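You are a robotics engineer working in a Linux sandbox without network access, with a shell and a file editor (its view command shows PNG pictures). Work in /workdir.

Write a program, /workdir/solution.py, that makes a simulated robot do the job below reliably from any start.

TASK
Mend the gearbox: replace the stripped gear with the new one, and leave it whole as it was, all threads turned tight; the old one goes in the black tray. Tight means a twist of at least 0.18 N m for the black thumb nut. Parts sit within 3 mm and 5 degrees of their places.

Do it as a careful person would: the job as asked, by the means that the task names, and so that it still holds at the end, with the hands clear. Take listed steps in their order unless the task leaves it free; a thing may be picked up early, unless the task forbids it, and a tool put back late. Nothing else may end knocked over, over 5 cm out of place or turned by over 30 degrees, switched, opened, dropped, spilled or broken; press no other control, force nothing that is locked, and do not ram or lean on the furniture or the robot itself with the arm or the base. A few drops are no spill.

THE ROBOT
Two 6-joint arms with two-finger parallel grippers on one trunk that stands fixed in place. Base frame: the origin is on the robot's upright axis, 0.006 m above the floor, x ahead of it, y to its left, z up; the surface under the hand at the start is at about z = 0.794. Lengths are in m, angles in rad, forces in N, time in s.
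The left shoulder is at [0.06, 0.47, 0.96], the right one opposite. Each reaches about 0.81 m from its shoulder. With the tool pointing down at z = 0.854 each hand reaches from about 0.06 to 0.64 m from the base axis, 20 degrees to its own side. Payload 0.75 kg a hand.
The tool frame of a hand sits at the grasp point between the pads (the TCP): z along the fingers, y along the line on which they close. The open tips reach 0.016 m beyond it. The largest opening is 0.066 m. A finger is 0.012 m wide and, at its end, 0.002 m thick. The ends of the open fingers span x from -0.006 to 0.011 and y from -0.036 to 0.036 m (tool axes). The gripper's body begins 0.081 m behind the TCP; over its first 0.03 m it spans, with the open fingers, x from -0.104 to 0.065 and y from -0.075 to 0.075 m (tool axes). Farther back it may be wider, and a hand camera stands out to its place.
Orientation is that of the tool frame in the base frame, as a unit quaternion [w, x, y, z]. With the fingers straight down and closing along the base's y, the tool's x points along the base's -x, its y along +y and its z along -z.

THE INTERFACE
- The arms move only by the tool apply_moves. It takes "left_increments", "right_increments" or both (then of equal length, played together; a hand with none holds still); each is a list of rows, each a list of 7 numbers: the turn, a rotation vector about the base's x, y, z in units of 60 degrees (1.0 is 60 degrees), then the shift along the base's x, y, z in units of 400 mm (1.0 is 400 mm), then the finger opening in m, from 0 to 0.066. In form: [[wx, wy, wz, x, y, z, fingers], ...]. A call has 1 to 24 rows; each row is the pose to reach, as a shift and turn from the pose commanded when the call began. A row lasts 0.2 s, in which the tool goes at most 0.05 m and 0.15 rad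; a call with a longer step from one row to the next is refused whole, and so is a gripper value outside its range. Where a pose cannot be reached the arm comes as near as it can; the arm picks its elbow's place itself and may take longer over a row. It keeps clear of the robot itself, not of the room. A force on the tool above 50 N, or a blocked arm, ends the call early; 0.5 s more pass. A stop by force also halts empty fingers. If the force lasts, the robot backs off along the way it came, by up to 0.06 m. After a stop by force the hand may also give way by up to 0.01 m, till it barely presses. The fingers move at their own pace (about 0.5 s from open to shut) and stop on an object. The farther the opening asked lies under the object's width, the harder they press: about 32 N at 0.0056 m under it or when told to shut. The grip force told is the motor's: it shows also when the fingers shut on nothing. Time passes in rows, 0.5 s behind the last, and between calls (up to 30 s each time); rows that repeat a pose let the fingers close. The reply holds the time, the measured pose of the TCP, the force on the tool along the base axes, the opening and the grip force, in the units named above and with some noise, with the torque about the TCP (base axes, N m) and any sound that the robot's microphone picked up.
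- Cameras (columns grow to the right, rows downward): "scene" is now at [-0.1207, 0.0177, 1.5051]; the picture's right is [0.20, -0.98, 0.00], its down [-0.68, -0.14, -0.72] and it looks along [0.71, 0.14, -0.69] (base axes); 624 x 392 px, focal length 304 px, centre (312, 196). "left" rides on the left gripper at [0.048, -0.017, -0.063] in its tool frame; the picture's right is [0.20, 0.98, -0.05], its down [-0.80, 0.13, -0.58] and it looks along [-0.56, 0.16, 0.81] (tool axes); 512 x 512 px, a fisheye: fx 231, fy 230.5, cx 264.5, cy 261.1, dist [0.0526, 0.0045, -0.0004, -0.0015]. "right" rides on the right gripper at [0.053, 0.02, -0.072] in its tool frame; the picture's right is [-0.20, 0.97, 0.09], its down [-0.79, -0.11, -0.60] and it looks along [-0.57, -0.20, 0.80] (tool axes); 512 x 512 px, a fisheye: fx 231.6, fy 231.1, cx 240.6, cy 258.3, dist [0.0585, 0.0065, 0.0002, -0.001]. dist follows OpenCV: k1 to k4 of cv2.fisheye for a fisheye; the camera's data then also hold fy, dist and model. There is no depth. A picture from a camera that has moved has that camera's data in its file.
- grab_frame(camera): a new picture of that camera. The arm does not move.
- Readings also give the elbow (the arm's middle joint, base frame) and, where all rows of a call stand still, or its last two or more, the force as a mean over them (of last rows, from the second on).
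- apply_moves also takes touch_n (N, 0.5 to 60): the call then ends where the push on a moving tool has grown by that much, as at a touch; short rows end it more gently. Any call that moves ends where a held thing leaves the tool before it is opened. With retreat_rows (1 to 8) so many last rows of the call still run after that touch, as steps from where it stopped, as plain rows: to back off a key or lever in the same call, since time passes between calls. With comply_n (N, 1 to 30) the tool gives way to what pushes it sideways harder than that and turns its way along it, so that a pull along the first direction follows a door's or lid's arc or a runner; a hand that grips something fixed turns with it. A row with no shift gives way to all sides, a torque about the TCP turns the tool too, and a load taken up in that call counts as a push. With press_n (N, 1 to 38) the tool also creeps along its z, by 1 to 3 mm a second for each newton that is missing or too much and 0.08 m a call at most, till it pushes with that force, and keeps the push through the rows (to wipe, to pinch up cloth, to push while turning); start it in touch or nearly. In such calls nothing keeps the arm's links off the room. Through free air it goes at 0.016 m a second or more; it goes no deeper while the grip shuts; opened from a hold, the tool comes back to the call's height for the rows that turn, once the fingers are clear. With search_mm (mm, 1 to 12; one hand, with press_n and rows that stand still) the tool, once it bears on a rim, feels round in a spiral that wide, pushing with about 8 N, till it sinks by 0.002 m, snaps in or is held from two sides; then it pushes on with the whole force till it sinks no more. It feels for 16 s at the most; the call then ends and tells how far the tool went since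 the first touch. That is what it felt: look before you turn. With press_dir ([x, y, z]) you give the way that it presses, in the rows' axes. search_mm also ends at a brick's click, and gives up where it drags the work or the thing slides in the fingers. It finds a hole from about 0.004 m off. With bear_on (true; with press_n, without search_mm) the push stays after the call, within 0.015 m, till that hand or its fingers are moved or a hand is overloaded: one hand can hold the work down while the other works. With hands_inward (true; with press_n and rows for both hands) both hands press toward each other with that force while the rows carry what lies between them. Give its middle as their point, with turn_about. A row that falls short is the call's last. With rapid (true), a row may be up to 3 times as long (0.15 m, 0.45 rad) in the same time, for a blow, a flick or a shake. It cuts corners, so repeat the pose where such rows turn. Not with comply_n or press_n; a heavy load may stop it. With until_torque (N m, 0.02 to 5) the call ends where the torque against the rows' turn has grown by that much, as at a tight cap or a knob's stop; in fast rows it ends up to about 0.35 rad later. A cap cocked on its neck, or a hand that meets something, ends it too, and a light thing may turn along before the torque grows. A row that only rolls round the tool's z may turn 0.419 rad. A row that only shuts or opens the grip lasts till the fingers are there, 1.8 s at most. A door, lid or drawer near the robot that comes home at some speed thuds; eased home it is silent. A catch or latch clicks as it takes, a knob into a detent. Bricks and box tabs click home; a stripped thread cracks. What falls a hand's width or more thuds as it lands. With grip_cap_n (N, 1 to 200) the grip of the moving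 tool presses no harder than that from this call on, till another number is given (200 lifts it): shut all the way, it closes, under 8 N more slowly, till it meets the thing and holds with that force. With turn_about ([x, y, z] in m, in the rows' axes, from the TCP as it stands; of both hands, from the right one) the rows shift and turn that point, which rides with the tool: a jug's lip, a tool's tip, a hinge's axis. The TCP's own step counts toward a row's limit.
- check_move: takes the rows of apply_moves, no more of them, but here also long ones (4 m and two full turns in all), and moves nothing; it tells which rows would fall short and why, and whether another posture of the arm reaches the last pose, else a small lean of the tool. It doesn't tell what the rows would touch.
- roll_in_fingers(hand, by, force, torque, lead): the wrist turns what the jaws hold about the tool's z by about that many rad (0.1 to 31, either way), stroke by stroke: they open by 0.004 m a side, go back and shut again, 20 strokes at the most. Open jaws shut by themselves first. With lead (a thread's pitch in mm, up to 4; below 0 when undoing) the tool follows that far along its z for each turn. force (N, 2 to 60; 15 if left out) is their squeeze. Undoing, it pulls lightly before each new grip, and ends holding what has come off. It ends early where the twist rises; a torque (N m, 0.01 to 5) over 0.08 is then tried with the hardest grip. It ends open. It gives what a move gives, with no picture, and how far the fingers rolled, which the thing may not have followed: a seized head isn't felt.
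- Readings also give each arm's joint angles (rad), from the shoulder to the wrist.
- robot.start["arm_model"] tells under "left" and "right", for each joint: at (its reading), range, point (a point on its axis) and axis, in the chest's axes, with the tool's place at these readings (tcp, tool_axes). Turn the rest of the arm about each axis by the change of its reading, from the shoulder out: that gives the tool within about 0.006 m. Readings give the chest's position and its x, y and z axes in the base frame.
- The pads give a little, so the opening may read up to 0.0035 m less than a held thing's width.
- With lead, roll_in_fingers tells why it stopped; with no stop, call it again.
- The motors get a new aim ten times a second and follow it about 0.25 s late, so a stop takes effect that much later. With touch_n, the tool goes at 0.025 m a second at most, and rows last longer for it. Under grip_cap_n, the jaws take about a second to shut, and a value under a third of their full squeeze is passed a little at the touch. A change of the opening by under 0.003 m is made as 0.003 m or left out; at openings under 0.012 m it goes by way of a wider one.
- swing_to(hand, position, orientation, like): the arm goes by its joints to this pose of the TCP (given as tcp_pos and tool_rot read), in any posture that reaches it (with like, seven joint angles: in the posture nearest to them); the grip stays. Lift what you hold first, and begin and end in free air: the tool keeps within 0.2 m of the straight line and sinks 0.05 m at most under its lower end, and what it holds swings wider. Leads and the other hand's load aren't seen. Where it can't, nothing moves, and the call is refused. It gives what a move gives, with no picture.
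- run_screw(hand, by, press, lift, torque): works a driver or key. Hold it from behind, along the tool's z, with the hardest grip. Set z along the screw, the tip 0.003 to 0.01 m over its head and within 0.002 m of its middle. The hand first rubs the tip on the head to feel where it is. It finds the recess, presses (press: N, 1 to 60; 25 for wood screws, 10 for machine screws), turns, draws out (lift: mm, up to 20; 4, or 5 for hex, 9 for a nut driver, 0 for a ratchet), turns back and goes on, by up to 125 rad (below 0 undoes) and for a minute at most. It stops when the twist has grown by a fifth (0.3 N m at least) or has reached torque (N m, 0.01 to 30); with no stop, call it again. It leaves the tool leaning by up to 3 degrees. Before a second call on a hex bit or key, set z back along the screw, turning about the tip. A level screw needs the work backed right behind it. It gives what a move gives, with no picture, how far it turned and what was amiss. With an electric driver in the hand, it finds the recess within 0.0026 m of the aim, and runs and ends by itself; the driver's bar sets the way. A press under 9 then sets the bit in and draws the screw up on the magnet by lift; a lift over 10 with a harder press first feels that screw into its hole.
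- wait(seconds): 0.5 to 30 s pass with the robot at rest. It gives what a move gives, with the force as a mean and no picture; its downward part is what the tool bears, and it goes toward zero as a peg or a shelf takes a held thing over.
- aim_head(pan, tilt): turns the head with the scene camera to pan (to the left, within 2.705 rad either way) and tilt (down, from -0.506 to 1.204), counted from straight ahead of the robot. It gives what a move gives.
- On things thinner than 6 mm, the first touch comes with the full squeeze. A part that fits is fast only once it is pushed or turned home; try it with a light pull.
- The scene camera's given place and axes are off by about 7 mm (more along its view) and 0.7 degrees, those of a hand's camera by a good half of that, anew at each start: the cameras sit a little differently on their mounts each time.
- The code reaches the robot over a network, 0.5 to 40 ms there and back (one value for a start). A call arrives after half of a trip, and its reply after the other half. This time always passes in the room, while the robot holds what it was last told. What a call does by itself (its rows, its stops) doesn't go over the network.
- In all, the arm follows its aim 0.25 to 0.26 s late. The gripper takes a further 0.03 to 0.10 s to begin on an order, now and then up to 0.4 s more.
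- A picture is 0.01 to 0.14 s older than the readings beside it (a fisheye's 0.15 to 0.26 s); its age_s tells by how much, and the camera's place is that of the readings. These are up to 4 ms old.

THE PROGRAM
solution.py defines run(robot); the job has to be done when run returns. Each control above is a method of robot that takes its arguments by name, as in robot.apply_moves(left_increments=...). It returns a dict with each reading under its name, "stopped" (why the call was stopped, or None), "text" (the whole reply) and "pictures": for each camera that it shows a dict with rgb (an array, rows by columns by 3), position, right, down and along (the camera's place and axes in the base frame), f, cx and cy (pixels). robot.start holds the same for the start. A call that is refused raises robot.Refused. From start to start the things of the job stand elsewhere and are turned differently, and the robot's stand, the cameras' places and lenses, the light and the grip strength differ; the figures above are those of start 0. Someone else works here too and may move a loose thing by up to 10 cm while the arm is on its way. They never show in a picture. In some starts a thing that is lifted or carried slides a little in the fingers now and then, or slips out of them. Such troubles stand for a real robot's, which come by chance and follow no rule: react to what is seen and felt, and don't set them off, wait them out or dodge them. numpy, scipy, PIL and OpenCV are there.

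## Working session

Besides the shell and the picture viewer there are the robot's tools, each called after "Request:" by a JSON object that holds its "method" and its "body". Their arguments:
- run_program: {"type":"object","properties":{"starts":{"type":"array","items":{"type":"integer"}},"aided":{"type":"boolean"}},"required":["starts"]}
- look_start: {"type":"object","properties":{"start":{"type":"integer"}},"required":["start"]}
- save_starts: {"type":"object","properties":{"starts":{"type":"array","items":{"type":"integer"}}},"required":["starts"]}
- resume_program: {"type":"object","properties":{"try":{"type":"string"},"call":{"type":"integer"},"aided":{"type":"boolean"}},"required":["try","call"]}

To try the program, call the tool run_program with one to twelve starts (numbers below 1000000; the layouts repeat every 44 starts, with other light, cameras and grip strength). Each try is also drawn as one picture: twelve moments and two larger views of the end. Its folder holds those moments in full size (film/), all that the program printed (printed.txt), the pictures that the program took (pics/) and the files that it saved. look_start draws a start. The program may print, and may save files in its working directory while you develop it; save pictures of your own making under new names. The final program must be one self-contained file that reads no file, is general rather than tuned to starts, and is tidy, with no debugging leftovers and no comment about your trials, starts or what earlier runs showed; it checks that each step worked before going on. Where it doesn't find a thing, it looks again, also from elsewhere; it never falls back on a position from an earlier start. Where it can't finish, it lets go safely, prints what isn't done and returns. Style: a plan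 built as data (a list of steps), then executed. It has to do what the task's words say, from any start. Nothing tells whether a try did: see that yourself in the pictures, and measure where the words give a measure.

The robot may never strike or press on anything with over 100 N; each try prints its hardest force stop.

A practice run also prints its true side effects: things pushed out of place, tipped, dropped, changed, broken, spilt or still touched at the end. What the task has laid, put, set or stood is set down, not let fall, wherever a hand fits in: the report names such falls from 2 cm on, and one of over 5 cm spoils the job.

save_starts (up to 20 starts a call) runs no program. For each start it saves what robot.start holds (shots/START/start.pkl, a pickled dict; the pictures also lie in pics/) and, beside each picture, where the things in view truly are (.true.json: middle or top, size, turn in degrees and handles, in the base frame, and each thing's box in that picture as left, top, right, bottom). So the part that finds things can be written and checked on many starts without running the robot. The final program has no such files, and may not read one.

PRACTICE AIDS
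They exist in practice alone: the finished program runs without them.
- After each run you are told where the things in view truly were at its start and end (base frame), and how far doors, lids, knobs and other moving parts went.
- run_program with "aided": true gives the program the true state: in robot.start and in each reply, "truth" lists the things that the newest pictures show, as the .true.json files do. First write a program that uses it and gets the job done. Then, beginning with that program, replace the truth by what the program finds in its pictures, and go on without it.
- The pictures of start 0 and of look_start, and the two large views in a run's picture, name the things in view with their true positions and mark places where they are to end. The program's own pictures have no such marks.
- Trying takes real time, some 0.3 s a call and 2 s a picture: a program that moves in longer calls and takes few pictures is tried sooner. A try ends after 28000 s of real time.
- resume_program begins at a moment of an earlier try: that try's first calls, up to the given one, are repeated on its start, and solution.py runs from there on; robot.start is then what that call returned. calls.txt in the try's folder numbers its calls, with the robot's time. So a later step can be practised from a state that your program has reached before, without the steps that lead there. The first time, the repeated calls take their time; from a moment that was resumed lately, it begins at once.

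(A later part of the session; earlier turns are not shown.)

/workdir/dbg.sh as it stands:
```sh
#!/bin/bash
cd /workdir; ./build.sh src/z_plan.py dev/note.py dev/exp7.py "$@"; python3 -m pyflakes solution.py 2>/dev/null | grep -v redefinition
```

```bash
cd /workdir && sed -n 301,540p src/j_skills.py; cat src/z_plan.py; cat dev/exp7.py; cat dev/exp8.py; cat dev/note.py
```

```text
    def watch(self, arm, nut, threaded=True):
        """How far a gripped nut stands above its seat, by a new picture."""
        world = self.world
        before = world.box  # note
        self.check_grip(arm, nut)
        world.loosen(pivot=world.seat(nut)[:3, 3])
        shot = arm.snap()
        if not world.track(arm, shot, STRAIN):
            raise Mishap(f"the gearbox moved with the {nut.name}")
        share, pose = self.on_seat(arm, shot, nut) if threaded else (0, None)
        if share > FAIR:
            world.assign(nut, arm, level(pose[:3, 3], yaw_of(arm.pose) + np.pi))
        elif self.refine(arm, shot, nut, HELD) < FAIR:
            raise Mishap(f"the {nut.name} has shifted in the fingers")
        note("nut", round(self.raised_by(nut) * 1000, 2), share, nut.local[:3, 3] * 1000, self.leeway(arm, nut) * 1000, gap(world.box, before)[5])
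        return self.raised_by(nut)

    def swung(self, arm, nut):
        """Whether the gearbox has turned along with a nut. If so, the hand bears down harder from now on."""
        before = self.world.box
        self.watch(arm, nut)
        swung = abs(gap(self.world.box, before)[5]) > 0.05
        self.weight = min(self.weight + 1.5 * swung, 7)
        return swung

    def leeway(self, arm, nut):
        """How far the fingertips are above the cover."""
        return (arm.pose - self.world.seat(nut))[2, 3] - TIP

    def seize(self, arm, nut, roll, force):
        """Grips a nut on its stud afresh, with the wrist rolled to this angle."""
        world = self.world
        place = world.seat(nut)[:3, 3] + UP * np.clip(self.raised_by(nut), 0, nut.free * world.size + MM)
        tcp = place + self.planner.grip(nut)[:3, 3]
        world.assign(nut, world, level(place))
        arm.grip(self.planner.opening(nut) + 4 * MM)
        if self.leeway(arm, nut) < 3.5 * MM or norm(arm.pose[:2, 3] - tcp[:2]) > 3 * MM:
            arm.go(shifted(arm.pose, 0.015 * UP), arm.upright(tcp + 0.012 * UP), pace=0.008)
        arm.roll(roll)
        if not arm.reach(arm.upright(tcp), MM):
            raise Mishap(f"the fingers do not get round the {nut.name}")
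        arm.grip(0, force)
        world.assign(nut, arm, level(place, yaw_of(arm.pose) + np.pi))
        self.check_grip(arm, nut)

    def straddle(self, nut):
        """Brings open fingers down on both sides of a nut on its stud; gives the arm."""
        world, grip = self.world, self.planner.grip(nut)
        arm = self.world.nearest(world.seat(nut)[:3, 3])
        arm.jaws = self.planner.opening(nut)
        world.assign(nut, world, self.planner.best(arm, self.planner.present(nut), grip, arm.jaws)[1])
        self.travel(arm, shifted(world.pose(nut) @ grip, 0.03 * UP))
        self.sight(arm, nut)
        arm.go(shifted(world.pose(nut) @ grip, 2 * MM * UP), pace=0.012)
        return arm

    def crack(self, arm, nut):
        """Begins to undo a gripped nut in small steps; True if it then turns freely."""
        arm.push(self.weight - 3)
        for _ in range(4):
            arm.roll(arm.aim[5] + 0.17 * arm.undoing)
            twist = arm.twist
            if self.swung(arm, nut):
                break
            note("crack", twist, arm.twist)
            if min(twist, arm.twist) > -LOOSE:
                arm.push(0)
                return True
        return False

    def tug(self, arm, nut):
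        """Pulls lightly on a gripped nut; True if it comes off its stud."""
        low = self.raised_by(nut)
        for least in (1 * MM, 2 * MM, 3 * MM):
            arm.push(-1.5)
            height = self.watch(arm, nut, False)
            if height > min(low + 4 * MM, nut.free * self.world.size + 2.5 * MM):
                return True
            if height < low + least:
                break
        arm.push(1)
        return False

    def unscrew(self, nut):
        """Turns a nut off its stud and lays it aside."""
        world = self.world
        if nut.holder is not world:
            return
        self.draw_near()
        self.planner.book()
        arm = self.straddle(nut)
        loose = False
        for stroke in range(18):
            self.seize(arm, nut, -STROKE * arm.undoing, 15 if loose else SQUEEZE)
            loose = loose or self.crack(arm, nut)
            if not loose:
                continue
            arm.roll(STROKE * arm.undoing)
            if (self.watch(arm, nut) > 3.5 * MM or stroke > 6) and self.tug(arm, nut):
                break
        else:
            raise Mishap(f"the {nut.name} does not come off")
        arm.grip(0)
        arm.go(shifted(arm.pose, 0.01 * UP), pace=0.005)
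        self.check_hold(arm, nut)
        self.set_down(arm, nut, self.planner.aside(nut))

    def start_thread(self, nut):
        """Sets a nut on its stud and gives it a first turn; gives the arm."""
        world = self.world
        arm = self.fetch(nut, self.planner.seat)
        self.travel(arm, shifted(self.stand(arm, nut, self.planner.seat(nut)), 0.03 * UP) @ inv(nut.local))
        arm.roll(STROKE * arm.undoing)
        self.insert(arm, nut, level(world.seat(nut)[:3, 3], yaw_of(world.pose(nut))), nut.free * world.size + SEATED)
        if self.leeway(arm, nut) > 3 * MM:
            arm.push(0.5)
            arm.roll(-STROKE * arm.undoing)
        self.watch(arm, nut)
        return arm

    def wind(self, arm):
        """Turns a gripped nut on in steps; True if it resists before the wrist's range is used up."""
        arm.push(1)
        while arm.aim[5] * arm.undoing > 0.7 - ROLL_MOST:
            arm.roll(arm.aim[5] - 0.2 * arm.undoing)
            if arm.twist > LOOSE:
                return True
        return False

    def tighten(self, arm, nut):
        """Bears down on a gripped nut and twists it till it is firm or the gearbox gives; gives the twist it stood."""
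        self.watch(arm, nut)
        arm.push(self.weight)
        twists = []
        for step in range(1, 10):
            arm.roll(arm.aim[5] - 0.05 * arm.undoing)
            twists.append(arm.twist)
            mean = sum(twists[-3:]) / 3
            if mean > FIRM or step % 3 == 0 and (mean < LOOSE or self.swung(arm, nut)):
                break
        note("twist", self.weight, *twists, arm.opening)
        arm.roll(arm.angles[5])
        arm.push(1)
        return np.convolve(twists, np.ones(3) / 3).max() - FRICTION

    def screw_on(self, nut):
        """Screws a nut onto its stud till it has stood more than a tight twist in at least two grips."""
        world = self.world
        self.draw_near()
        fresh = nut.holder is not world
        arm = self.start_thread(nut) if fresh else self.straddle(nut)
        proof = twist = 0.0
        for stroke in range(18):
            briskly = fresh and stroke < 3 and self.raised_by(nut) > 2 * MM
            self.seize(arm, nut, STROKE * arm.undoing, 18 if briskly else SQUEEZE)
            if briskly:
                arm.push(1)
                arm.roll(-STROKE * arm.undoing)
            elif twist > LOOSE or self.wind(arm):
                twist = self.tighten(arm, nut)
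            if self.watch(arm, nut) < SEATED and self.leeway(arm, nut) > 1.5 * MM:
                proof += np.clip((twist - TIGHT) / 0.11, 0, 1)
            if proof > 1.5:
                break
        self.release(arm, nut, world)
        if self.raised_by(nut) > 4 * MM:
            self.unscrew(nut)
            raise Mishap(f"the thread of the {nut.name} has not taken")
        self.check_seat(arm, nut, 1.3 * MM)
        if proof <= 1.5:
            raise Mishap(f"the {nut.name} does not get tight")

    # ------------------------------------------------------------ after a mishap

    def let_go(self):
        """Frees the hands. A part that is still held stays where it has a support, or is laid aside."""
        world = self.world
        for arm in world.arms:
            arm.take(self.robot.wait(seconds=0.5))
            for part in [part for part in world.parts if part.holder is arm]:
                pose = world.pose(part)
                reach = part.free * world.size + (MM if part in world.nuts else -2 * MM)
                borne = norm((pose - world.seat(part))[:2, 3]) < 6 * MM and self.raised_by(part) < reach
                note("letgo", part.name, arm.opening, borne, pose[:3, 3] * 1000)
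                if arm.opening > 4 * MM and not borne and pose[2, 3] > world.table + 8 * MM:
                    self.lower(arm, part, self.stand(arm, part, self.planner.aside(part)), 0.02)
                else:
                    self.release(arm, part, world if borne else None)
            if not arm.jaws:
                arm.grip(WIDE)
            self.rise(arm)

    def retrieve(self, part):
        """Finds a part that has gone astray, and leaves it upright and clear of the gearbox."""
        world, planner = self.world, self.planner
        for _ in range(8):
            self.seek(part)
            stray = planner.present(part).cramped or tilt_of(part.local) > 0.1
            if part is world.rod and not stray:
                part.upset = self.rolled(part)
            if not part.upset and not stray:
                return
            choice = planner.righting(part) if part.upset else planner.choose(part, planner.aside(part))
            note("retrieve", part.name, part.upset, choice.arm.side, choice.cost, [round(tilt_of(p @ choice.grip), 2) for p in choice[3:]], choice.target[:3, 3] * 1000)
            self.pick(part, choice)
            if part.upset:
                goal = choice.target @ choice.grip
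                goal[2, 3] += world.table + 3 * MM - part.lowest(goal @ part.local, world.size)
                self.travel(choice.arm, shifted(goal, 0.02 * UP))
                choice.arm.reach(goal, 5 * MM, 1.5 * MM)
                self.release(choice.arm, part, None)
            else:
                self.set_down(choice.arm, part, planner.aside(part))
        raise Failure(f"the {part.name} does not stand upright")

    def recover(self, parts):
        """Frees the hands and finds the gearbox and these parts again, and the rod, which lies loose in it."""
        world = self.world
        touched = any(world.room(apply(arm.pose, (0, 0, TIP)), world.parts + world.trays) < 0.01 for arm in world.arms)
        self.let_go()
        if self.home is None:
            return
        last = world.box
        arm, shot = self.seek_box()
        if not touched and norm((world.box - last)[:2, 3]) > 0.02:
            self.home = moved(self.home, gap(world.box, last))  # someone else has moved it
        exposed = world.rod.holder is world and world.cover.holder is not world and world.rod not in parts
        for part in parts + [world.rod] * exposed:
            share, pose = self.on_seat(arm, shot, part)
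            note("on_seat", part.name, share)
            if share > (GOOD if part.holder is world else SURE):
                world.assign(part, world, pose)
                part.upset = 0.0
            else:
                world.assign(part, None)
                self.retrieve(part)
                arm, shot = self.seek_box()

# ---------------------------------------------------------------- the plan

Step = namedtuple("Step", "words skill part", defaults=[None])

PLAN = [
    Step("look over the bench", Job.survey),
    Step("unscrew", Job.unscrew, "first nut"),
    Step("unscrew", Job.unscrew, "second nut"),
    Step("take off", Job.take_out, "cover"),
    Step("take out", Job.take_out, "rod"),
    Step("take out", Job.take_out, "green gear"),
    Step("discard", Job.discard, "stripped gear"),
    Step("put in", Job.put_in, "new gear"),
    Step("put back", Job.put_in, "green gear"),
    Step("put back", Job.put_in, "rod"),
    Step("align", Job.align, "rod"),
    Step("put back", Job.put_in, "cover"),
    Step("screw on", Job.screw_on, "first nut"),
    Step("screw on", Job.screw_on, "second nut"),
    Step("leave the gearbox where it stood", Job.slide_home),
    Step("align", Job.align, "rod"),
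    Step("take the hands away", Job.withdraw),
]
ATTEMPTS = 6


def describe(step):
    return f"{step.words} the {step.part}" if step.part else step.words


def perform(job, step):
    """Does one step; after a mishap it looks at things anew and tries again."""
    parts = [part for part in job.world.parts if part.name == step.part]
    for attempt in range(ATTEMPTS):
        try:
            if attempt:
                job.recover(parts)
            return step.skill(job, *parts)
        except (Mishap, job.robot.Refused) as mishap:
            print(f"{describe(step)}: {mishap}")
            note("MISHAP", mishap)
    raise Failure(f"it went wrong {ATTEMPTS} times")


def run(robot):
    job = Job(robot)
    for index, step in enumerate(PLAN):
        try:
            perform(job, step)
        except Failure as failure:
            print(f"Stopped, because {failure}. Not done: {'; '.join(map(describe, PLAN[index:]))}.")
            with suppress(Failure, Mishap, robot.Refused):
                job.let_go()
                job.withdraw()
            return
    print("The gearbox is mended.")


def run(robot):
    robot=Spy(robot)
    job,i=restore(robot) if robot.start['t']>0 else (Job(robot),0)
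    _JOB[0]=job
    for i in range(i,len(PLAN)):
        try:perform(job,PLAN[i])
        except Failure as e:
            print('FAILED',i,e);job.let_go();job.withdraw();return
        save(job,i+1)
    print('DONE')


def true_of(part):
    pos=part.local[:3,3]
    key={'cover':'cover','rod':'pusher rod','green gear':'green','new gear':'new','stripped gear':'stripped'}.get(part.name,'nut')
    c=[t for n,t in _T.items() if key in n]
    return min(c,key=lambda t:norm(t['centre']-pos))
def run(robot):
    robot=Spy(robot);job,i=restore(robot);_JOB[0]=job;w=job.world;pl=job.planner
    note('NAMES',[t['name'] for t in robot.grab_frame(camera='scene')['truth']])
    for part,where in [(w.nuts[0],'ttt'),(w.nuts[1],'ttt'),(w.rod,'ttb'),(w.new,'ttt'),(w.green,'ttb'),(w.cover,'b')]:
        for j,mode in enumerate(where):
            try:
                home=part.local[:3,3].copy()
                choice=pl.choose(part,pl.seat(part));arm=choice.arm;job.pick(part,choice);job.rise(arm)
                if mode=='b':
                    job.travel(arm,job.raised(shifted(job.stand(arm,part,pl.seat(part)),(-.012,.02,0))@inv(part.local)));way=np.zeros(3)
                else:
                    tgt=job.stand(arm,part,pl.aside(part))[:3,3];way=unit((w.box[:3,3]-tgt)*[1,1,0])*.05*(j!=0)
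                    job.travel(arm,job.raised(shifted(arm.pose,(tgt-w.pose(part)[:3,3])*[1,1,0]-way)))
                def hook(a):
                    for row in a[arm.side+'_increments'][2:]:row[6]=pl.opening(part)
                Spy.hook=hook;w.assign(part,None);part.local=shifted(part.local,way)
                try:arm.go(*[shifted(arm.pose,way*k/2) for k in(1,2,3,4)])
                except Mishap:pass
                Spy.hook=None;arm.grip(WIDE);part.local[2,3]=w.table
                for turn in(0,2.1):job.view(part.local[:3,3],.19,turn,arm=arm)
                t=true_of(part);note('DROP',part.name,mode,j,t['name'],t['centre'],t['foot_top_z'],t['tilt'],'moved',(t['centre']-part.local[:3,3])*1000)
                part.local=level((*t['centre'][:2],w.table),yaw_of(part.local))
                for turn in(2.1,0):s=job.view(np.array(t['centre']),.12,turn,arm=arm)
                if t['tilt']>10 or mode=='b' or not job.spot(*s,part):break
            except Mishap as e:
                note('MISHAP',e);Spy.hook=None;job.let_go();break
import pickle,os,time as _time
np.set_printoptions(precision=1,suppress=True,linewidth=200)
_LOG=[];_T={};_TN=[None]
_NAMES={'cover':'red gearbox cover','rod':'orange pusher rod','white tray':'white spares tray'}
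def note(*a,fit=None,truth=None):
    a=[round(float(x),4 if abs(x)<.1 else 2) if isinstance(x,(float,np.floating)) else x for x in a]
    if fit is not None:
        view,things,_=fit.scene(fit.x)[0];pts=[]
        for (s,pose),(P,E,N,W,_) in zip(things,fit.matches[0]):
            p=view.project(apply(pose,P));pts.append(np.c_[p,(abs(((p-E)*N).sum(1))<1.2)&(W>.2)])
        with open('fits.pkl','ab') as f: pickle.dump((Spy.n,a[:2],np.vstack(pts).astype('f4'),[t[1] for t in things]),f)
    if truth is not None and _TN[0]:
        for t in _TN[0]:
            if t['name']=='gearbox' and 'centre' in t: a+=['TRUE box',t['centre'],t['yaw'],t['tilt'],'err',(truth.state[:2]-t['centre'][:2])*1000,round((truth.table-t['foot_top_z'][0])*1000,1),round(np.degrees(wrap(truth.state[3]))-t['yaw'],1),round(truth.size,3)]
    with open('log.txt','a') as f: print(f'[{Spy.n}]',*a,file=f)
def tr(*names):
    note('TRUTH',[(t['name'],t['centre'],t['foot_top_z'],t['yaw'],t['tilt']) for t in _TN[0] or [] if 'centre' in t and any(n in t['name'] for n in names)])
class Spy:
    n=0;hook=None
    def __init__(s,r): s.r=r;s.start=r.start;s.Refused=r.Refused;s.last=r.start;s.see(r.start)
    def see(s,r):
        _TN[0]=r.get('truth');_T.update({t['name']:t for t in r.get('truth') or [] if 'centre' in t})
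    def __getattr__(s,k):
        def f(**a):
            if k=='apply_moves' and Spy.hook: Spy.hook(a)
            r=getattr(s.r,k)(**a);Spy.n+=1
            if k=='grab_frame': s.see(r);dump_state(Spy.n,a['camera'])
            else:
                s.last=r
                ex=[l for l in r['text'].split('\n') if not l.startswith(('t:','left_','right_','chest','head ','left joints allow','right joints allow','stops so far','hardest press','stopped in row'))]
                if ex or r['stopped']: note('REPLY',k,r['stopped'],ex)
            with open('calls.pkl','ab') as fh: pickle.dump((Spy.n,k,a,{x:y for x,y in r.items() if x!='pictures'}),fh)
            return r
        return f
_ARM=('aim','sag','band','jaws','resting','bracket','told','angles','opening','jacobian','flicked')
def save(job,i):
    w=job.world
    for a in w.arms:a.take(job.robot.wait(seconds=.5)) if a is w.arms[0] else a.take(w.arms[0].reply)
    def h(p): return None if p.holder is None else 'w' if p.holder is w else w.arms.index(p.holder)
    d=dict(i=i,n=Spy.n,start=job.robot.start,state=w.state.copy(),cov=w.covariance,arms=[{k:getattr(a,k) for k in _ARM} for a in w.arms],
        parts=[(h(p),p.local,p.seat) for p in w.parts+w.trays],bench=job.planner.bench.__dict__ if job.planner else None,T=_T,
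        job={k:v for k,v in job.__dict__.items() if isinstance(v,(np.ndarray,float,int,bool))},booked=[p.booked for p in w.parts])
    pickle.dump(d,open(f'ck{i}.pkl','wb'));note('CHECKPOINT',i,'call',Spy.n,'t',w.arms[0].reply['t'],'cpu',round(_time.process_time()))
def restore(robot):
    """the checkpoint whose time is that of robot.start, from the run named in /workdir/dev/resume.txt"""
    run,i=open('/workdir/dev/resume.txt').read().split();d=pickle.load(open(f'/workdir/runs/{run}/ck{i}.pkl','rb'))
    now=robot.start;robot.start=d['start'];job=Job(robot);w=job.world;Spy.n=d['n'];_T.update(d['T'])
    w.state[:]=d['state'];w.covariance=d['cov'];job.__dict__.update(d['job'])
    for a,v in zip(w.arms,d['arms']):a.__dict__.update(v);a.take(now)
    for p,(h,l,s) in zip(w.parts+w.trays,d['parts']):p.holder=None if h is None else w if h=='w' else w.arms[h];p.local=l;p.seat=s
    for p,b in zip(w.parts,d.get('booked',[])):p.booked=b
    b=Bench.__new__(Bench);b.__dict__.update(d['bench']);b.from_bulk=b.depth(b.from_clutter>-b.BULKY)-b.BULKY;job.planner=Planner(w,b)
    return job,d['i']
_JOB=[None]
def dump_state(n,camera):
    job=_JOB[0]
    if job is None: return
    w=job.world
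    def h(p): return None if p.holder is None else 'w' if p.holder is w else w.arms.index(p.holder)
    import traceback
    d=dict(n=n,camera=camera,state=w.state.copy(),cov=w.covariance,arms=[{k:getattr(a,k) for k in _ARM} for a in w.arms],parts=[(h(p),p.local,p.seat) for p in w.parts+w.trays],booked=[p.booked for p in w.parts],
        stack=[f.name for f in traceback.extract_stack()][:-2])
    with open('states.pkl','ab') as f: pickle.dump(d,f)
```

```bash
cd /workdir && ./dbg.sh; wc -l solution.py; df -h . | tail -1; du -sh runs; cp -r src src_bak9
```

```text
2224 solution.py
/dev/vda        252G  6.6G   75G   9% /
4.4G	runs
```

Request:
{"method": "run_program", "body": {"starts": [150,151,152,155,156,157,158,159]}}

```text
start 150: the program ran to its end; ended at 1322 s after 1189 calls; force stops 0; side effects: none; picture: runs/029_start150/film.png
truly, at the start (base frame, m): gearbox middle [0.389, 0.004, 0.831], turned -98.0 degrees; blue gear middle [0.401, 0.043, 0.824], turned -98.0 degrees; new gear middle [0.375, 0.187, 0.813], turned -148.0 degrees; green gear middle [0.393, -0.015, 0.838], turned -98.0 degrees; orange pusher rod middle [0.371, -0.052, 0.842], turned -98.0 degrees; red gearbox cover middle [0.389, 0.004, 0.852], turned -98.0 degrees; black thumb nut middle [0.379, 0.074, 0.862], turned -98.0 degrees; black thumb nut middle [0.4, -0.061, 0.862], turned -98.0 degrees; stripped gear middle [0.397, 0.014, 0.831], turned -98.0 degrees; black tray top [0.423, -0.179, 0.803], turned -97.0 degrees; white spares tray middle [0.373, 0.17, 0.804], turned -82.0 degrees; black tray middle [0.423, -0.179, 0.811], turned -97.0 degrees; gearbox leaflet middle [0.366, 0.487, 0.932], turned -91.0 degrees; charge current dial middle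 [0.684, 0.146, 0.834], turned to 228.4 degrees (shut 0.0, open 250.0); yellow pack main plug middle [0.633, 0.309, 0.807], turned 73.0 degrees; balance charger middle [0.702, 0.146, 0.816], turned -91.0 degrees
truly, at the end (base frame, m): gearbox middle [0.378, 0.002, 0.831], turned -102.0 degrees; blue gear middle [0.393, 0.04, 0.824], turned -102.0 degrees; new gear middle [0.387, 0.011, 0.831], turned 22.0 degrees; green gear middle [0.381, -0.018, 0.838], turned -177.0 degrees; orange pusher rod middle [0.356, -0.054, 0.842], turned -102.0 degrees; red gearbox cover middle [0.379, 0.002, 0.852], turned -102.0 degrees; black thumb nut middle [0.373, 0.072, 0.862], turned -146.0 degrees; black thumb nut middle [0.385, -0.064, 0.862], turned -108.0 degrees; stripped gear middle [0.426, -0.179, 0.813], turned -142.0 degrees; black tray top [0.423, -0.179, 0.803], turned -97.0 degrees; gearbox leaflet middle [0.366, 0.487, 0.932], turned -91.0 degrees
truly, parts that move: charge current dial turns from 0 (shut) to 250 (open) degrees: 228.4 at the start, 228.4 to 228.4 on the way, 228.4 at the end; charger start button slides from 0 (shut) to 2 (open) mm: -0 at the start, -0 to -0 on the way, -0 at the end; magazine follower slides from 0 (shut) to 68 (open) mm: -0 at the start, -0 to -0 on the way, -0 at the end; upper feed lip turns from 0 (shut) to 10 (open) degrees: -0 at the start, -0 to -0 on the way, -0 at the end; left flywheel turns from 0 (shut) to 360 (open) degrees: 0 at the start, 0 to 0 on the way, 0 at the end; right flywheel turns from 0 (shut) to 360 (open) degrees: 0 at the start, 0 to 0 on the way, 0 at the end; rev button slides from 0 (shut) to 2 (open) mm: -0 at the start, -0 to -0 on the way, -0 at the end; battery type switch slides from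 0 (shut) to 6 (open) mm: 0 at the start, 0 to 0 on the way, 0 at the end
DONE

start 151: the program ran to its end; ended at 1517 s after 1355 calls; force stops 0; side effects: none; picture: runs/029_start151/film.png
truly, at the start (base frame, m): gearbox middle [0.362, 0.044, 0.824], turned -83.0 degrees; blue gear middle [0.363, 0.081, 0.818], turned -83.0 degrees; new gear middle [0.363, 0.231, 0.808], turned -98.0 degrees; green gear middle [0.369, 0.028, 0.831], turned -83.0 degrees; orange pusher rod middle [0.359, -0.01, 0.835], turned -83.0 degrees; red gearbox cover middle [0.362, 0.044, 0.843], turned -83.0 degrees; black thumb nut middle [0.336, 0.103, 0.854], turned -131.0 degrees; black thumb nut middle [0.386, -0.011, 0.852], turned -83.0 degrees; stripped gear middle [0.366, 0.054, 0.825], turned -83.0 degrees; black tray top [0.357, -0.145, 0.8], turned -128.0 degrees; black tray middle [0.357, -0.145, 0.807], turned -128.0 degrees; white spares tray middle [0.364, 0.217, 0.801], turned -90.0 degrees; dart magazine middle [0.622, -0.137, 0.81], turned -97.0 degrees; upper feed lip middle [0.688, -0.146, 0.819], turned to -0.0 degrees (shut 0.0, open 10.0); gearbox leaflet middle [0.378, 0.518, 0.928], turned -89.0 degrees; left flywheel middle [0.595, -0.39, 0.844], turned to 0.0 degrees (shut 0.0, open 360.0)
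truly, at the end (base frame, m): gearbox middle [0.348, 0.045, 0.824], turned -84.0 degrees; blue gear middle [0.35, 0.082, 0.818], turned -82.0 degrees; new gear middle [0.353, 0.055, 0.825], turned 89.0 degrees; green gear middle [0.355, 0.028, 0.831], turned -83.0 degrees; orange pusher rod middle [0.344, -0.01, 0.835], turned -85.0 degrees; red gearbox cover middle [0.348, 0.045, 0.843], turned -84.0 degrees; black thumb nut middle [0.324, 0.104, 0.852], turned -122.0 degrees; black thumb nut middle [0.372, -0.011, 0.852], turned 72.0 degrees; stripped gear middle [0.354, -0.145, 0.808], turned -110.0 degrees; black tray top [0.357, -0.145, 0.8], turned -128.0 degrees; gearbox leaflet middle [0.378, 0.518, 0.928], turned -89.0 degrees
truly, parts that move: upper feed lip turns from 0 (shut) to 10 (open) degrees: -0 at the start, -0 to -0 on the way, -0 at the end; left flywheel turns from 0 (shut) to 360 (open) degrees: 0 at the start, 0 to 0 on the way, 0 at the end; charge current dial turns from 0 (shut) to 250 (open) degrees: 128.2 at the start, 128.2 to 128.2 on the way, 128.2 at the end; magazine follower slides from 0 (shut) to 69 (open) mm: -0 at the start, -0 to -0 on the way, -0 at the end; right flywheel turns from 0 (shut) to 360 (open) degrees: 0 at the start, 0 to 0 on the way, 0 at the end; charger start button slides from 0 (shut) to 2 (open) mm: -0 at the start, -0 to -0 on the way, -0 at the end
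screw on the second nut: the fingers do not hold the second nut
DONE

start 152: the program ran to its end; ended at 1386 s after 1170 calls; force stops 0; side effects: none; picture: runs/029_start152/film.png
truly, at the start (base frame, m): gearbox middle [0.416, -0.011, 0.835], turned -122.0 degrees; blue gear middle [0.441, 0.019, 0.828], turned -122.0 degrees; new gear middle [0.462, 0.185, 0.818], turned 71.0 degrees; green gear middle [0.411, -0.03, 0.843], turned -122.0 degrees; orange pusher rod middle [0.378, -0.054, 0.846], turned -122.0 degrees; red gearbox cover middle [0.416, -0.011, 0.855], turned -122.0 degrees; black thumb nut middle [0.433, 0.055, 0.866], turned -95.0 degrees; black thumb nut middle [0.4, -0.074, 0.865], turned -122.0 degrees; stripped gear middle [0.426, -0.006, 0.835], turned -122.0 degrees; black tray top [0.447, -0.233, 0.809], turned -115.0 degrees; black tray middle [0.447, -0.233, 0.816], turned -115.0 degrees; white spares tray middle [0.438, 0.192, 0.809], turned -95.0 degrees; dart magazine middle [0.691, -0.196, 0.819], turned -100.0 degrees; left flywheel middle [0.653, -0.447, 0.853], turned to 0.0 degrees (shut 0.0, open 360.0); rev button middle [0.598, -0.499, 0.836], slid to -0.0 (shut 0.0, open 0.002); upper feed lip middle [0.76, -0.208, 0.828], turned to -0.0 degrees (shut 0.0, open 10.0)
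truly, at the end (base frame, m): gearbox middle [0.393, -0.011, 0.835], turned -114.0 degrees; blue gear middle [0.414, 0.021, 0.828], turned -113.0 degrees; new gear middle [0.402, -0.005, 0.835], turned 128.0 degrees; green gear middle [0.391, -0.031, 0.843], turned -117.0 degrees; orange pusher rod middle [0.362, -0.06, 0.846], turned -114.0 degrees; red gearbox cover middle [0.393, -0.012, 0.855], turned -113.0 degrees; black thumb nut middle [0.401, 0.056, 0.865], turned 151.0 degrees; black thumb nut middle [0.386, -0.075, 0.865], turned 62.0 degrees; stripped gear middle [0.445, -0.235, 0.818], turned -146.0 degrees; black tray top [0.447, -0.233, 0.809], turned -115.0 degrees; gearbox leaflet middle [0.476, 0.519, 0.937], turned -92.0 degrees
truly, parts that move: left flywheel turns from 0 (shut) to 360 (open) degrees: 0 at the start, 0 to 0 on the way, 0 at the end; rev button slides from 0 (shut) to 2 (open) mm: -0 at the start, -0 to -0 on the way, -0 at the end; upper feed lip turns from 0 (shut) to 10 (open) degrees: -0 at the start, -0 to -0 on the way, -0 at the end; charge current dial turns from 0 (shut) to 250 (open) degrees: 219.6 at the start, 219.6 to 219.6 on the way, 219.6 at the end; magazine follower slides from 0 (shut) to 71 (open) mm: -0 at the start, -0 to -0 on the way, -0 at the end; right flywheel turns from 0 (shut) to 360 (open) degrees: 0 at the start, 0 to 0 on the way, 0 at the end; charger start button slides from 0 (shut) to 2 (open) mm: -0 at the start, -0 to -0 on the way, -0 at the end
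put back the rod: the fingers do not hold the rod
DONE

start 155: the program ran to its end; ended at 1440 s after 1255 calls; force stops 0; side effects: none; picture: runs/029_start155/film.png
truly, at the start (base frame, m): gearbox middle [0.397, 0.023, 0.839], turned -84.0 degrees; blue gear middle [0.399, 0.061, 0.832], turned -84.0 degrees; new gear middle [0.365, 0.211, 0.822], turned 7.0 degrees; green gear middle [0.405, 0.006, 0.846], turned -84.0 degrees; orange pusher rod middle [0.393, -0.033, 0.849], turned -84.0 degrees; red gearbox cover middle [0.397, 0.023, 0.858], turned -84.0 degrees; black thumb nut middle [0.372, 0.085, 0.869], turned -117.0 degrees; black thumb nut middle [0.422, -0.035, 0.87], turned -150.0 degrees; stripped gear middle [0.402, 0.034, 0.839], turned -84.0 degrees; black tray top [0.441, -0.152, 0.813], turned -96.0 degrees; black tray middle [0.441, -0.152, 0.82], turned -96.0 degrees; white spares tray middle [0.372, 0.203, 0.814], turned -106.0 degrees; dart magazine middle [0.683, -0.15, 0.823], turned -97.0 degrees; gearbox leaflet middle [0.43, 0.528, 0.942], turned -95.0 degrees
truly, at the end (base frame, m): gearbox middle [0.371, 0.014, 0.839], turned -83.0 degrees; blue gear middle [0.373, 0.052, 0.832], turned -84.0 degrees; new gear middle [0.376, 0.025, 0.839], turned 104.0 degrees; green gear middle [0.379, -0.003, 0.846], turned -83.0 degrees; orange pusher rod middle [0.367, -0.036, 0.849], turned 97.0 degrees; red gearbox cover middle [0.371, 0.014, 0.858], turned -84.0 degrees; black thumb nut middle [0.345, 0.076, 0.868], turned 30.0 degrees; black thumb nut middle [0.397, -0.043, 0.868], turned 15.0 degrees; stripped gear middle [0.435, -0.155, 0.822], turned -126.0 degrees; black tray top [0.441,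 -0.152, 0.813], turned -96.0 degrees; gearbox leaflet middle [0.43, 0.528, 0.942], turned -95.0 degrees
truly, parts that move: charge current dial turns from 0 (shut) to 250 (open) degrees: 109.7 at the start, 109.7 to 109.7 on the way, 109.7 at the end; charger start button slides from 0 (shut) to 2 (open) mm: -0 at the start, -0 to -0 on the way, -0 at the end; magazine follower slides from 0 (shut) to 69 (open) mm: -0 at the start, -0 to -0 on the way, -0 at the end; upper feed lip turns from 0 (shut) to 10 (open) degrees: -0 at the start, -0 to -0 on the way, -0 at the end; left flywheel turns from 0 (shut) to 360 (open) degrees: 0 at the start, 0 to 0 on the way, 0 at the end; rev button slides from 0 (shut) to 2 (open) mm: -0 at the start, -0 to -0 on the way, -0 at the end; right flywheel turns from 0 (shut) to 360 (open) degrees: 0 at the start, 0 to 0 on the way, 0 at the end
DONE

start 156: the program ran to its end; ended at 2376 s after 1705 calls; force stops 0; side effects: none; picture: runs/029_start156/film.png
truly, at the start (base frame, m): gearbox middle [0.428, 0.012, 0.83], turned -74.0 degrees; blue gear middle [0.423, 0.049, 0.823], turned -74.0 degrees; new gear middle [0.439, 0.168, 0.814], turned -48.0 degrees; green gear middle [0.438, -0.003, 0.837], turned -74.0 degrees; orange pusher rod middle [0.434, -0.042, 0.84], turned -74.0 degrees; red gearbox cover middle [0.428, 0.012, 0.849], turned -74.0 degrees; black thumb nut middle [0.393, 0.066, 0.858], turned 70.0 degrees; black thumb nut middle [0.462, -0.038, 0.858], turned -74.0 degrees; stripped gear middle [0.431, 0.023, 0.83], turned -74.0 degrees; black tray top [0.415, -0.208, 0.805], turned -71.0 degrees; white spares tray middle [0.453, 0.183, 0.806], turned -103.0 degrees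; black tray middle [0.415, -0.208, 0.813], turned -71.0 degrees; gearbox leaflet middle [0.466, 0.466, 0.934], turned -96.0 degrees
truly, at the end (base frame, m): gearbox middle [0.386, -0.028, 0.83], turned -79.0 degrees; blue gear middle [0.385, 0.009, 0.823], turned -78.0 degrees; new gear middle [0.39, -0.018, 0.83], turned 114.0 degrees; green gear middle [0.395, -0.044, 0.837], turned -134.0 degrees; orange pusher rod middle [0.502, -0.023, 0.807], turned -166.0 degrees; red gearbox cover middle [0.421, -0.351, 0.804], turned -150.0 degrees; black thumb nut middle [0.36, 0.103, 0.808], turned -35.0 degrees; black thumb nut middle [0.484, -0.151, 0.808], turned -102.0 degrees; stripped gear middle [0.392, -0.222, 0.814], turned 30.0 degrees; black tray top [0.394, -0.223, 0.805], turned -60.0 degrees; gearbox leaflet middle [0.466, 0.466, 0.934], turned -96.0 degrees
truly, parts that move: charge current dial turns from 0 (shut) to 250 (open) degrees: 191.3 at the start, 191.3 to 191.3 on the way, 191.3 at the end; upper feed lip turns from 0 (shut) to 10 (open) degrees: -0 at the start, -0 to -0 on the way, -0 at the end; charger start button slides from 0 (shut) to 2 (open) mm: -0 at the start, -0 to -0 on the way, -0 at the end; left flywheel turns from 0 (shut) to 360 (open) degrees: 0 at the start, 0 to 0 on the way, 0 at the end; magazine follower slides from 0 (shut) to 64 (open) mm: -0 at the start, -0 to -0 on the way, -0 at the end; right flywheel turns from 0 (shut) to 360 (open) degrees: 0 at the start, 0 to 0 on the way, 0 at the end; rev button slides from 0 (shut) to 2 (open) mm: -0 at the start, -0 to -0 on the way, -0 at the end
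take off the cover: stopped in row 5 (right hand): the held thing left the tool; the commanded pose is now the measured one
take off the cover: a place is out of reach
take off the cover: a place is out of reach
take off the cover: the fingers do not hold the cover
put back the green gear: the green gear is not where it was
put back the cover: the cover does not go into its seat
put back the cover: the cover does not go into its seat
put back the cover: stopped in row 1 (right hand): the held thing left the tool; the commanded pose is now the measured one
put back the cover: the cover does not go into its seat
put back the cover: stopped in row 24 (right hand): the held thing left the tool; the commanded pose is now the measured one
put back the cover: a place is out of reach
FAILED 11 it went wrong 6 times

start 157: the program ran to its end; ended at 1473 s after 1256 calls; force stops 0; side effects: none; picture: runs/029_start157/film.png
truly, at the start (base frame, m): gearbox middle [0.366, 0.103, 0.838], turned -64.0 degrees; blue gear middle [0.354, 0.14, 0.831], turned -64.0 degrees; new gear middle [0.446, -0.102, 0.821], turned -173.0 degrees; green gear middle [0.379, 0.089, 0.845], turned -64.0 degrees; orange pusher rod middle [0.382, 0.048, 0.849], turned -64.0 degrees; red gearbox cover middle [0.366, 0.103, 0.858], turned -64.0 degrees; black thumb nut middle [0.32, 0.153, 0.868], turned 39.0 degrees; black thumb nut middle [0.41, 0.056, 0.868], turned -99.0 degrees; stripped gear middle [0.367, 0.114, 0.838], turned -64.0 degrees; black tray top [0.347, 0.284, 0.812], turned -118.0 degrees; white spares tray middle [0.446, -0.122, 0.812], turned -93.0 degrees; black tray middle [0.347, 0.284, 0.819], turned -118.0 degrees; dart magazine middle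 [0.671, -0.015, 0.821], turned -91.0 degrees; charge current dial middle [0.674, 0.284, 0.843], turned to 50.0 degrees (shut 0.0, open 250.0); yellow pack main plug middle [0.617, 0.444, 0.815], turned 75.0 degrees; gearbox leaflet middle [0.352, 0.669, 0.94], turned -86.0 degrees
truly, at the end (base frame, m): gearbox middle [0.354, 0.1, 0.838], turned -64.0 degrees; blue gear middle [0.355, 0.112, 0.838], turned -78.0 degrees; new gear middle [0.361, -0.191, 0.817], turned -142.0 degrees; green gear middle [0.367, 0.086, 0.845], turned 82.0 degrees; orange pusher rod middle [0.369, 0.046, 0.849], turned -64.0 degrees; red gearbox cover middle [0.353, 0.101, 0.858], turned -64.0 degrees; black thumb nut middle [0.308, 0.15, 0.868], turned 143.0 degrees; black thumb nut middle [0.398, 0.054, 0.868], turned 15.0 degrees; stripped gear middle [0.341, 0.287, 0.821], turned -73.0 degrees; black tray top [0.347, 0.285, 0.812], turned -118.0 degrees; gearbox leaflet middle [0.352, 0.669, 0.94], turned -86.0 degrees; black tray middle [0.347, 0.285, 0.819], turned -118.0 degrees
truly, parts that move: charge current dial turns from 0 (shut) to 250 (open) degrees: 50 at the start, 50 to 50 on the way, 50 at the end; upper feed lip turns from 0 (shut) to 10 (open) degrees: -0 at the start, -0 to -0 on the way, -0 at the end; charger start button slides from 0 (shut) to 2 (open) mm: -0 at the start, -0 to -0 on the way, -0 at the end; magazine follower slides from 0 (shut) to 65 (open) mm: -0 at the start, -0 to -0 on the way, -0 at the end; left flywheel turns from 0 (shut) to 360 (open) degrees: 0 at the start, 0 to 0 on the way, 0 at the end; right flywheel turns from 0 (shut) to 360 (open) degrees: 0 at the start, 0 to 0 on the way, 0 at the end; rev button slides from 0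 (shut) to 2 (open) mm: -0 at the start, -0 to -0 on the way, -0 at the end; battery type switch slides from 0 (shut) to 6 (open) mm: 0 at the start, 0 to 0 on the way, 0 at the end
put in the new gear: the new gear is not where it was
screw on the second nut: the fingers do not hold the second nut
screw on the second nut: the fingers do not hold the second nut
DONE

start 158: the program ran to its end; ended at 2868 s after 2039 calls; force stops 0; side effects: none; picture: runs/029_start158/film.png
truly, at the start (base frame, m): gearbox middle [0.401, 0.038, 0.826], turned -82.0 degrees; blue gear middle [0.402, 0.078, 0.819], turned -82.0 degrees; new gear middle [0.416, 0.337, 0.808], turned 172.0 degrees; green gear middle [0.409, 0.021, 0.833], turned -82.0 degrees; orange pusher rod middle [0.399, -0.019, 0.837], turned -82.0 degrees; red gearbox cover middle [0.401, 0.038, 0.846], turned -82.0 degrees; black thumb nut middle [0.373, 0.101, 0.857], turned -44.0 degrees; black thumb nut middle [0.428, -0.02, 0.857], turned 130.0 degrees; stripped gear middle [0.406, 0.049, 0.826], turned -82.0 degrees; black tray top [0.549, -0.051, 0.801], turned -138.0 degrees; white spares tray middle [0.44, 0.338, 0.8], turned -87.0 degrees; black tray middle [0.549, -0.051, 0.809], turned -138.0 degrees; gearbox leaflet middle [0.381, 0.633, 0.928], turned -87.0 degrees; charge current dial middle [0.715, 0.26, 0.83], turned to 58.4 degrees (shut 0.0, open 250.0); yellow pack main plug middle [0.66, 0.421, 0.802], turned 74.0 degrees; balance charger middle [0.734, 0.26, 0.812], turned -90.0 degrees
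truly, at the end (base frame, m): gearbox middle [0.361, -0.032, 0.826], turned -82.0 degrees; blue gear middle [0.361, 0.008, 0.819], turned -82.0 degrees; new gear middle [0.365, -0.021, 0.826], turned -44.0 degrees; green gear middle [0.37, -0.05, 0.833], turned 41.0 degrees; orange pusher rod middle [0.451, -0.191, 0.8], turned 29.0 degrees; red gearbox cover middle [0.476, 0.117, 0.798], turned -90.0 degrees; black thumb nut middle [0.392, 0.156, 0.802], turned -70.0 degrees; black thumb nut middle [0.384, -0.159, 0.802], turned -170.0 degrees; stripped gear middle [0.549, -0.05, 0.811], turned 56.0 degrees; black tray top [0.549, -0.051, 0.801], turned -138.0 degrees; gearbox leaflet middle [0.381, 0.633, 0.928], turned -87.0 degrees; white spares tray middle [0.435, 0.338, 0.8], turned -85.0 degrees
truly, parts that move: charge current dial turns from 0 (shut) to 250 (open) degrees: 58.4 at the start, 58.4 to 58.4 on the way, 58.4 at the end; upper feed lip turns from 0 (shut) to 10 (open) degrees: -0 at the start, -0 to -0 on the way, -0 at the end; charger start button slides from 0 (shut) to 2 (open) mm: -0 at the start, -0 to -0 on the way, -0 at the end; magazine follower slides from 0 (shut) to 70 (open) mm: -0 at the start, -0 to -0 on the way, -0 at the end; left flywheel turns from 0 (shut) to 360 (open) degrees: 0 at the start, 0 to 0 on the way, 0 at the end; right flywheel turns from 0 (shut) to 360 (open) degrees: 0 at the start, 0 to 0 on the way, 0 at the end; rev button slides from 0 (shut) to 2 (open) mm: -0 at the start, -0 to -0 on the way, -0 at the end; discharger start button slides from 0 (shut) to 2 (open) mm: -0 at the start, -0 to -0 on the way, -0 at the end
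put back the rod: the rod is not where it was
put back the rod: the rod does not go into its seat
put back the rod: the rod does not go into its seat
put back the rod: the rod does not go into its seat
put back the rod: the rod does not go into its seat
FAILED 9 the rod does not stand upright

start 159: the program crashed; ended at 874 s after 613 calls; force stops 0; side effects: pusher third is still touched; picture: runs/029_start159/film.png
truly, at the start (base frame, m): gearbox middle [0.419, 0.047, 0.827], turned -48.0 degrees; blue gear middle [0.4, 0.078, 0.821], turned -48.0 degrees; new gear middle [0.436, 0.218, 0.811], turned 124.0 degrees; green gear middle [0.434, 0.039, 0.834], turned -48.0 degrees; orange pusher rod middle [0.447, 0.003, 0.837], turned -48.0 degrees; red gearbox cover middle [0.419, 0.047, 0.845], turned -48.0 degrees; black thumb nut middle [0.367, 0.08, 0.854], turned 149.0 degrees; black thumb nut middle [0.469, 0.018, 0.854], turned -48.0 degrees; stripped gear middle [0.417, 0.058, 0.827], turned -48.0 degrees; black tray top [0.435, -0.146, 0.803], turned -51.0 degrees; black tray middle [0.435, -0.146, 0.811], turned -51.0 degrees; white spares tray middle [0.443, 0.197, 0.804], turned -96.0 degrees; gearbox leaflet middle [0.427, 0.547, 0.932], turned -94.0 degrees
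truly, at the end (base frame, m): gearbox middle [0.38, 0.099, 0.827], turned -55.0 degrees; blue gear middle [0.364, 0.132, 0.821], turned -56.0 degrees; new gear middle [0.436, 0.218, 0.811], turned 124.0 degrees; green gear middle [0.34, -0.079, 0.962], turned -29.0 degrees; orange pusher rod middle [0.531, 0.157, 0.804], turned -90.0 degrees; red gearbox cover middle [0.331, -0.042, 0.802], turned -89.0 degrees; black thumb nut middle [0.355, 0.246, 0.806], turned -162.0 degrees; black thumb nut middle [0.501, 0.296, 0.806], turned 11.0 degrees; stripped gear middle [0.434, -0.167, 0.812], turned 59.0 degrees; black tray top [0.421, -0.14, 0.803], turned -47.0 degrees; black tray middle [0.421, -0.14, 0.811], turned -47.0 degrees; white spares tray middle [0.443, 0.197, 0.804], turned -96.0 degrees; dart magazine middle [0.679, -0.111, 0.813], turned -98.0 degrees; gearbox leaflet middle [0.425, 0.546, 0.932], turned -95.0 degrees; magazine follower middle [0.726, -0.118, 0.813], slid to -0.0 (shut 0.0, open 0.064); upper feed lip middle [0.741, -0.12, 0.821], turned to -0.0 degrees (shut 0.0, open 10.0)
truly, parts that move: charge current dial turns from 0 (shut) to 250 (open) degrees: 114.9 at the start, 114.9 to 114.9 on the way, 114.9 at the end; upper feed lip turns from 0 (shut) to 10 (open) degrees: -0 at the start, -0 to -0 on the way, -0 at the end; magazine follower slides from 0 (shut) to 64 (open) mm: -0 at the start, -0 to -0 on the way, -0 at the end; left flywheel turns from 0 (shut) to 360 (open) degrees: 0 at the start, 0 to 0 on the way, 0 at the end; rev button slides from 0 (shut) to 2 (open) mm: -0 at the start, -0 to -0 on the way, -0 at the end; right flywheel turns from 0 (shut) to 360 (open) degrees: 0 at the start, 0 to 0 on the way, 0 at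 the end; charger start button slides from 0 (shut) to 2 (open) mm: -0 at the start, -0 to -0 on the way, -0 at the end
put in the new gear: the new gear is not where it was
put back the green gear: the green gear is not where it was
put back the green gear: the green gear is not where it was
put back the green gear: the fingers do not hold the green gear
put back the green gear: a place is out of reach
put back the green gear: a place is out of reach
put back the green gear: a place is out of reach
FAILED 8 it went wrong 6 times
Traceback (most recent call last):
  File "solution.py", line 2220, in run
    try:perform(job,PLAN[i])
        ~~~~~~~^^^^^^^^^^^^^
  File "solution.py", line 2135, in perform
    raise Failure(f"it went wrong {ATTEMPTS} times")
<run_path>.Failure: it went wrong 6 times

During handling of the above exception, another exception occurred:

Traceback (most recent call last):
  File "solution.py", line 2222, in run
    print('FAILED',i,e);job.let_go();job.withdraw();return
                        ~~~~~~~~~~^^
  File "solution.py", line 2041, in let_go
    self.lower(arm, part, self.stand(arm, part, self.planner.aside(part)), 0.02)
    ~~~~~~~~~~^^^^^^^^^^^^^^^^^^^^^^^^^^^^^^^^^^^^^^^^^^^^^^^^^^^^^^^^^^^^^^^^^^
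  File "solution.py", line 1657, in lower
    self.travel(arm, shifted(goal, 0.03 * UP))
    ~~~~~~~~~~~^^^^^^^^^^^^^^^^^^^^^^^^^^^^^^^
  File "solution.py", line 1365, in travel
    arm.go(carried(start, place), carried(end, place), end)
    ~~~~~~^^^^^^^^^^^^^^^^^^^^^^^^^^^^^^^^^^^^^^^^^^^^^^^^^
  File "solution.py", line 587, in go
    self.follow(path)
    ~~~~~~~~~~~^^^^^^
  File "solution.py", line 564, in follow
    raise Mishap(why)
<run_path>.Mishap: a place is out of reach
```

```bash
cd /workdir
cat dev/g.sh dev/ev.sh dev/show.py; dev/g.sh 029_start155 'CHECK|MISHAP|choice|seated|align' 150
```

```text
#!/bin/bash
# g.sh run 'pattern' [width]
grep -E "^\[[0-9]+\] ($2)" /workdir/runs/$1/log.txt | sed 's/TRUE box//; s/  */ /g; s/\[ /[/g' | cut -c1-${3:-120}
#!/bin/bash
# ev.sh RUN a b [exclude]: log lines between calls
awk -v a=$2 -v b=$3 '{n=substr($1,2)+0; if(n>=a&&n<=b)print}' /workdir/runs/$1/log.txt | grep -vE "^\[[0-9]+\] (${4:-go|trim|reach|land|part|box}) " | sed 's/TRUE box//; s/  */ /g; s/\[ /[/g' | cut -c1-140
"""show.py run n1 n2 [run2 n3 ...] [z=crop size] [raw]: pictures with the fitted points"""
from lib import *
crop=([int(a[2:]) for a in sys.argv if a.startswith('z=')]+[512])[0];ims=[];ns=[]
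for arg in sys.argv[1:]:
    if '_start' in arg: run=arg;F=list(stream(f'/workdir/runs/{run}/fits.pkl'))
    if not arg.isdigit():continue
    N=[m for m,k,a,r in stream(f'/workdir/runs/{run}/calls.pkl') if k=='grab_frame'];n=min(N,key=lambda m:abs(m-int(arg)));ns.append(run[9:]+':'+str(n))
    last={tuple(a):p for m,a,p,*_ in sorted((f for f in F if f[0]==n),key=lambda f:f[2][:,2].sum())};pts=[];c=np.array([256,256])
    for a,p in last.items():
        if 'raw' not in sys.argv:pts+=[(p[p[:,2]>0,:2],(0,255,0) if a[0]=='box' else (0,255,255)),(p[p[:,2]==0,:2],(255,0,255))]
        if a[0]=='part' and len(p):c=p[:,:2].mean(0)
    rgb=picture(run,n)['rgb']
    if rgb.shape[0]!=512:rgb=np.pad(rgb,((0,120),(0,0),(0,0)))[:,56:568]
    c=np.clip(c.astype(int),crop//2,512-crop//2);ims.append(zoom(rgb,(*(c-crop//2),*(c+crop//2)),400/crop,1 if 'lin' in sys.argv else .75,0,pts))
mont(ims,min(4,len(ims)),labels=ns)
[48] CHECKPOINT 1 call 48 t 81.6 cpu 8
[179] CHECKPOINT 2 call 179 t 250.5 cpu 15
[287] CHECKPOINT 3 call 287 t 393.5 cpu 20
[287] choice cover right 4.37 [0. 0.1 0. ] [389.8 -309.8 809.4]
[322] CHECKPOINT 4 call 322 t 438.8 cpu 22
[322] choice rod right 2.32 [0. 0. 0.] [478.9 -284.8 809.4]
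[361] CHECKPOINT 5 call 361 t 486.4 cpu 24
[361] choice green gear right 2.99 [0. 0.1 0. ] [329.7 -196.8 809.5]
[391] CHECKPOINT 6 call 391 t 525.5 cpu 25
[391] choice stripped gear right 3.59 [0. -0.2 0. ] [445. -150.5 815.6]
[427] CHECKPOINT 7 call 427 t 563.6 cpu 26
[427] choice new gear left 9.24 [0. 0.2 0. ] [380.4 22.2 830.1]
[474] seated new gear [0.2 0.1 0.4 -1.1 -0.4 -0. ]
[475] CHECKPOINT 8 call 475 t 622.4 cpu 28
[475] choice green gear right 2.13 [0. 0.1 0. ] [385.7 -4.2 837.2]
[522] seated green gear [0.2 0. -0.3 -0.1 -5.1 0. ]
[523] CHECKPOINT 9 call 523 t 678.6 cpu 30
[523] choice rod right 0.48 [0. 0. 0.] [376.4 -43.5 844.2]
[575] seated rod [-0.9 -1.1 -0.8 2.5 -8.2 5.5]
[576] CHECKPOINT 10 call 576 t 746.6 cpu 33
[582] align [48.3 -10.1 34.2]
[600] seated rod [0.4 -0.9 -0.7 5.5 -9.4 12.2]
[602] align [55.9 -10.3 34.2]
[603] CHECKPOINT 11 call 603 t 777.9 cpu 35
[603] choice cover right 3.32 [0. 0.2 0. ] [377.3 13.7 856.6]
[659] seated cover [0.4 -0.1 -0. 6.9 0.1 2.9]
[660] CHECKPOINT 12 call 660 t 847.4 cpu 38
[660] choice first nut left 3.96 [0. 0. 0.] [347.3 72.7 861.5]
[934] seated first nut [-0. 0.2 -0.4 1.6 -2.4 0. ]
[935] CHECKPOINT 13 call 935 t 1120.0 cpu 47
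[935] choice second nut right 1.52 [0. 0. 0.] [400.7 -40.3 861.8]
[1244] seated second nut [-0. -0.5 -1.6 2.5 -2.5 -0. ]
[1245] CHECKPOINT 14 call 1245 t 1424.9 cpu 57
[1246] CHECKPOINT 15 call 1246 t 1425.9 cpu 57
[1252] align [55.9 -10.3 34.2]
[1253] CHECKPOINT 16 call 1253 t 1435.3 cpu 57
[1255] CHECKPOINT 17 call 1255 t 1439.8 cpu 57
```

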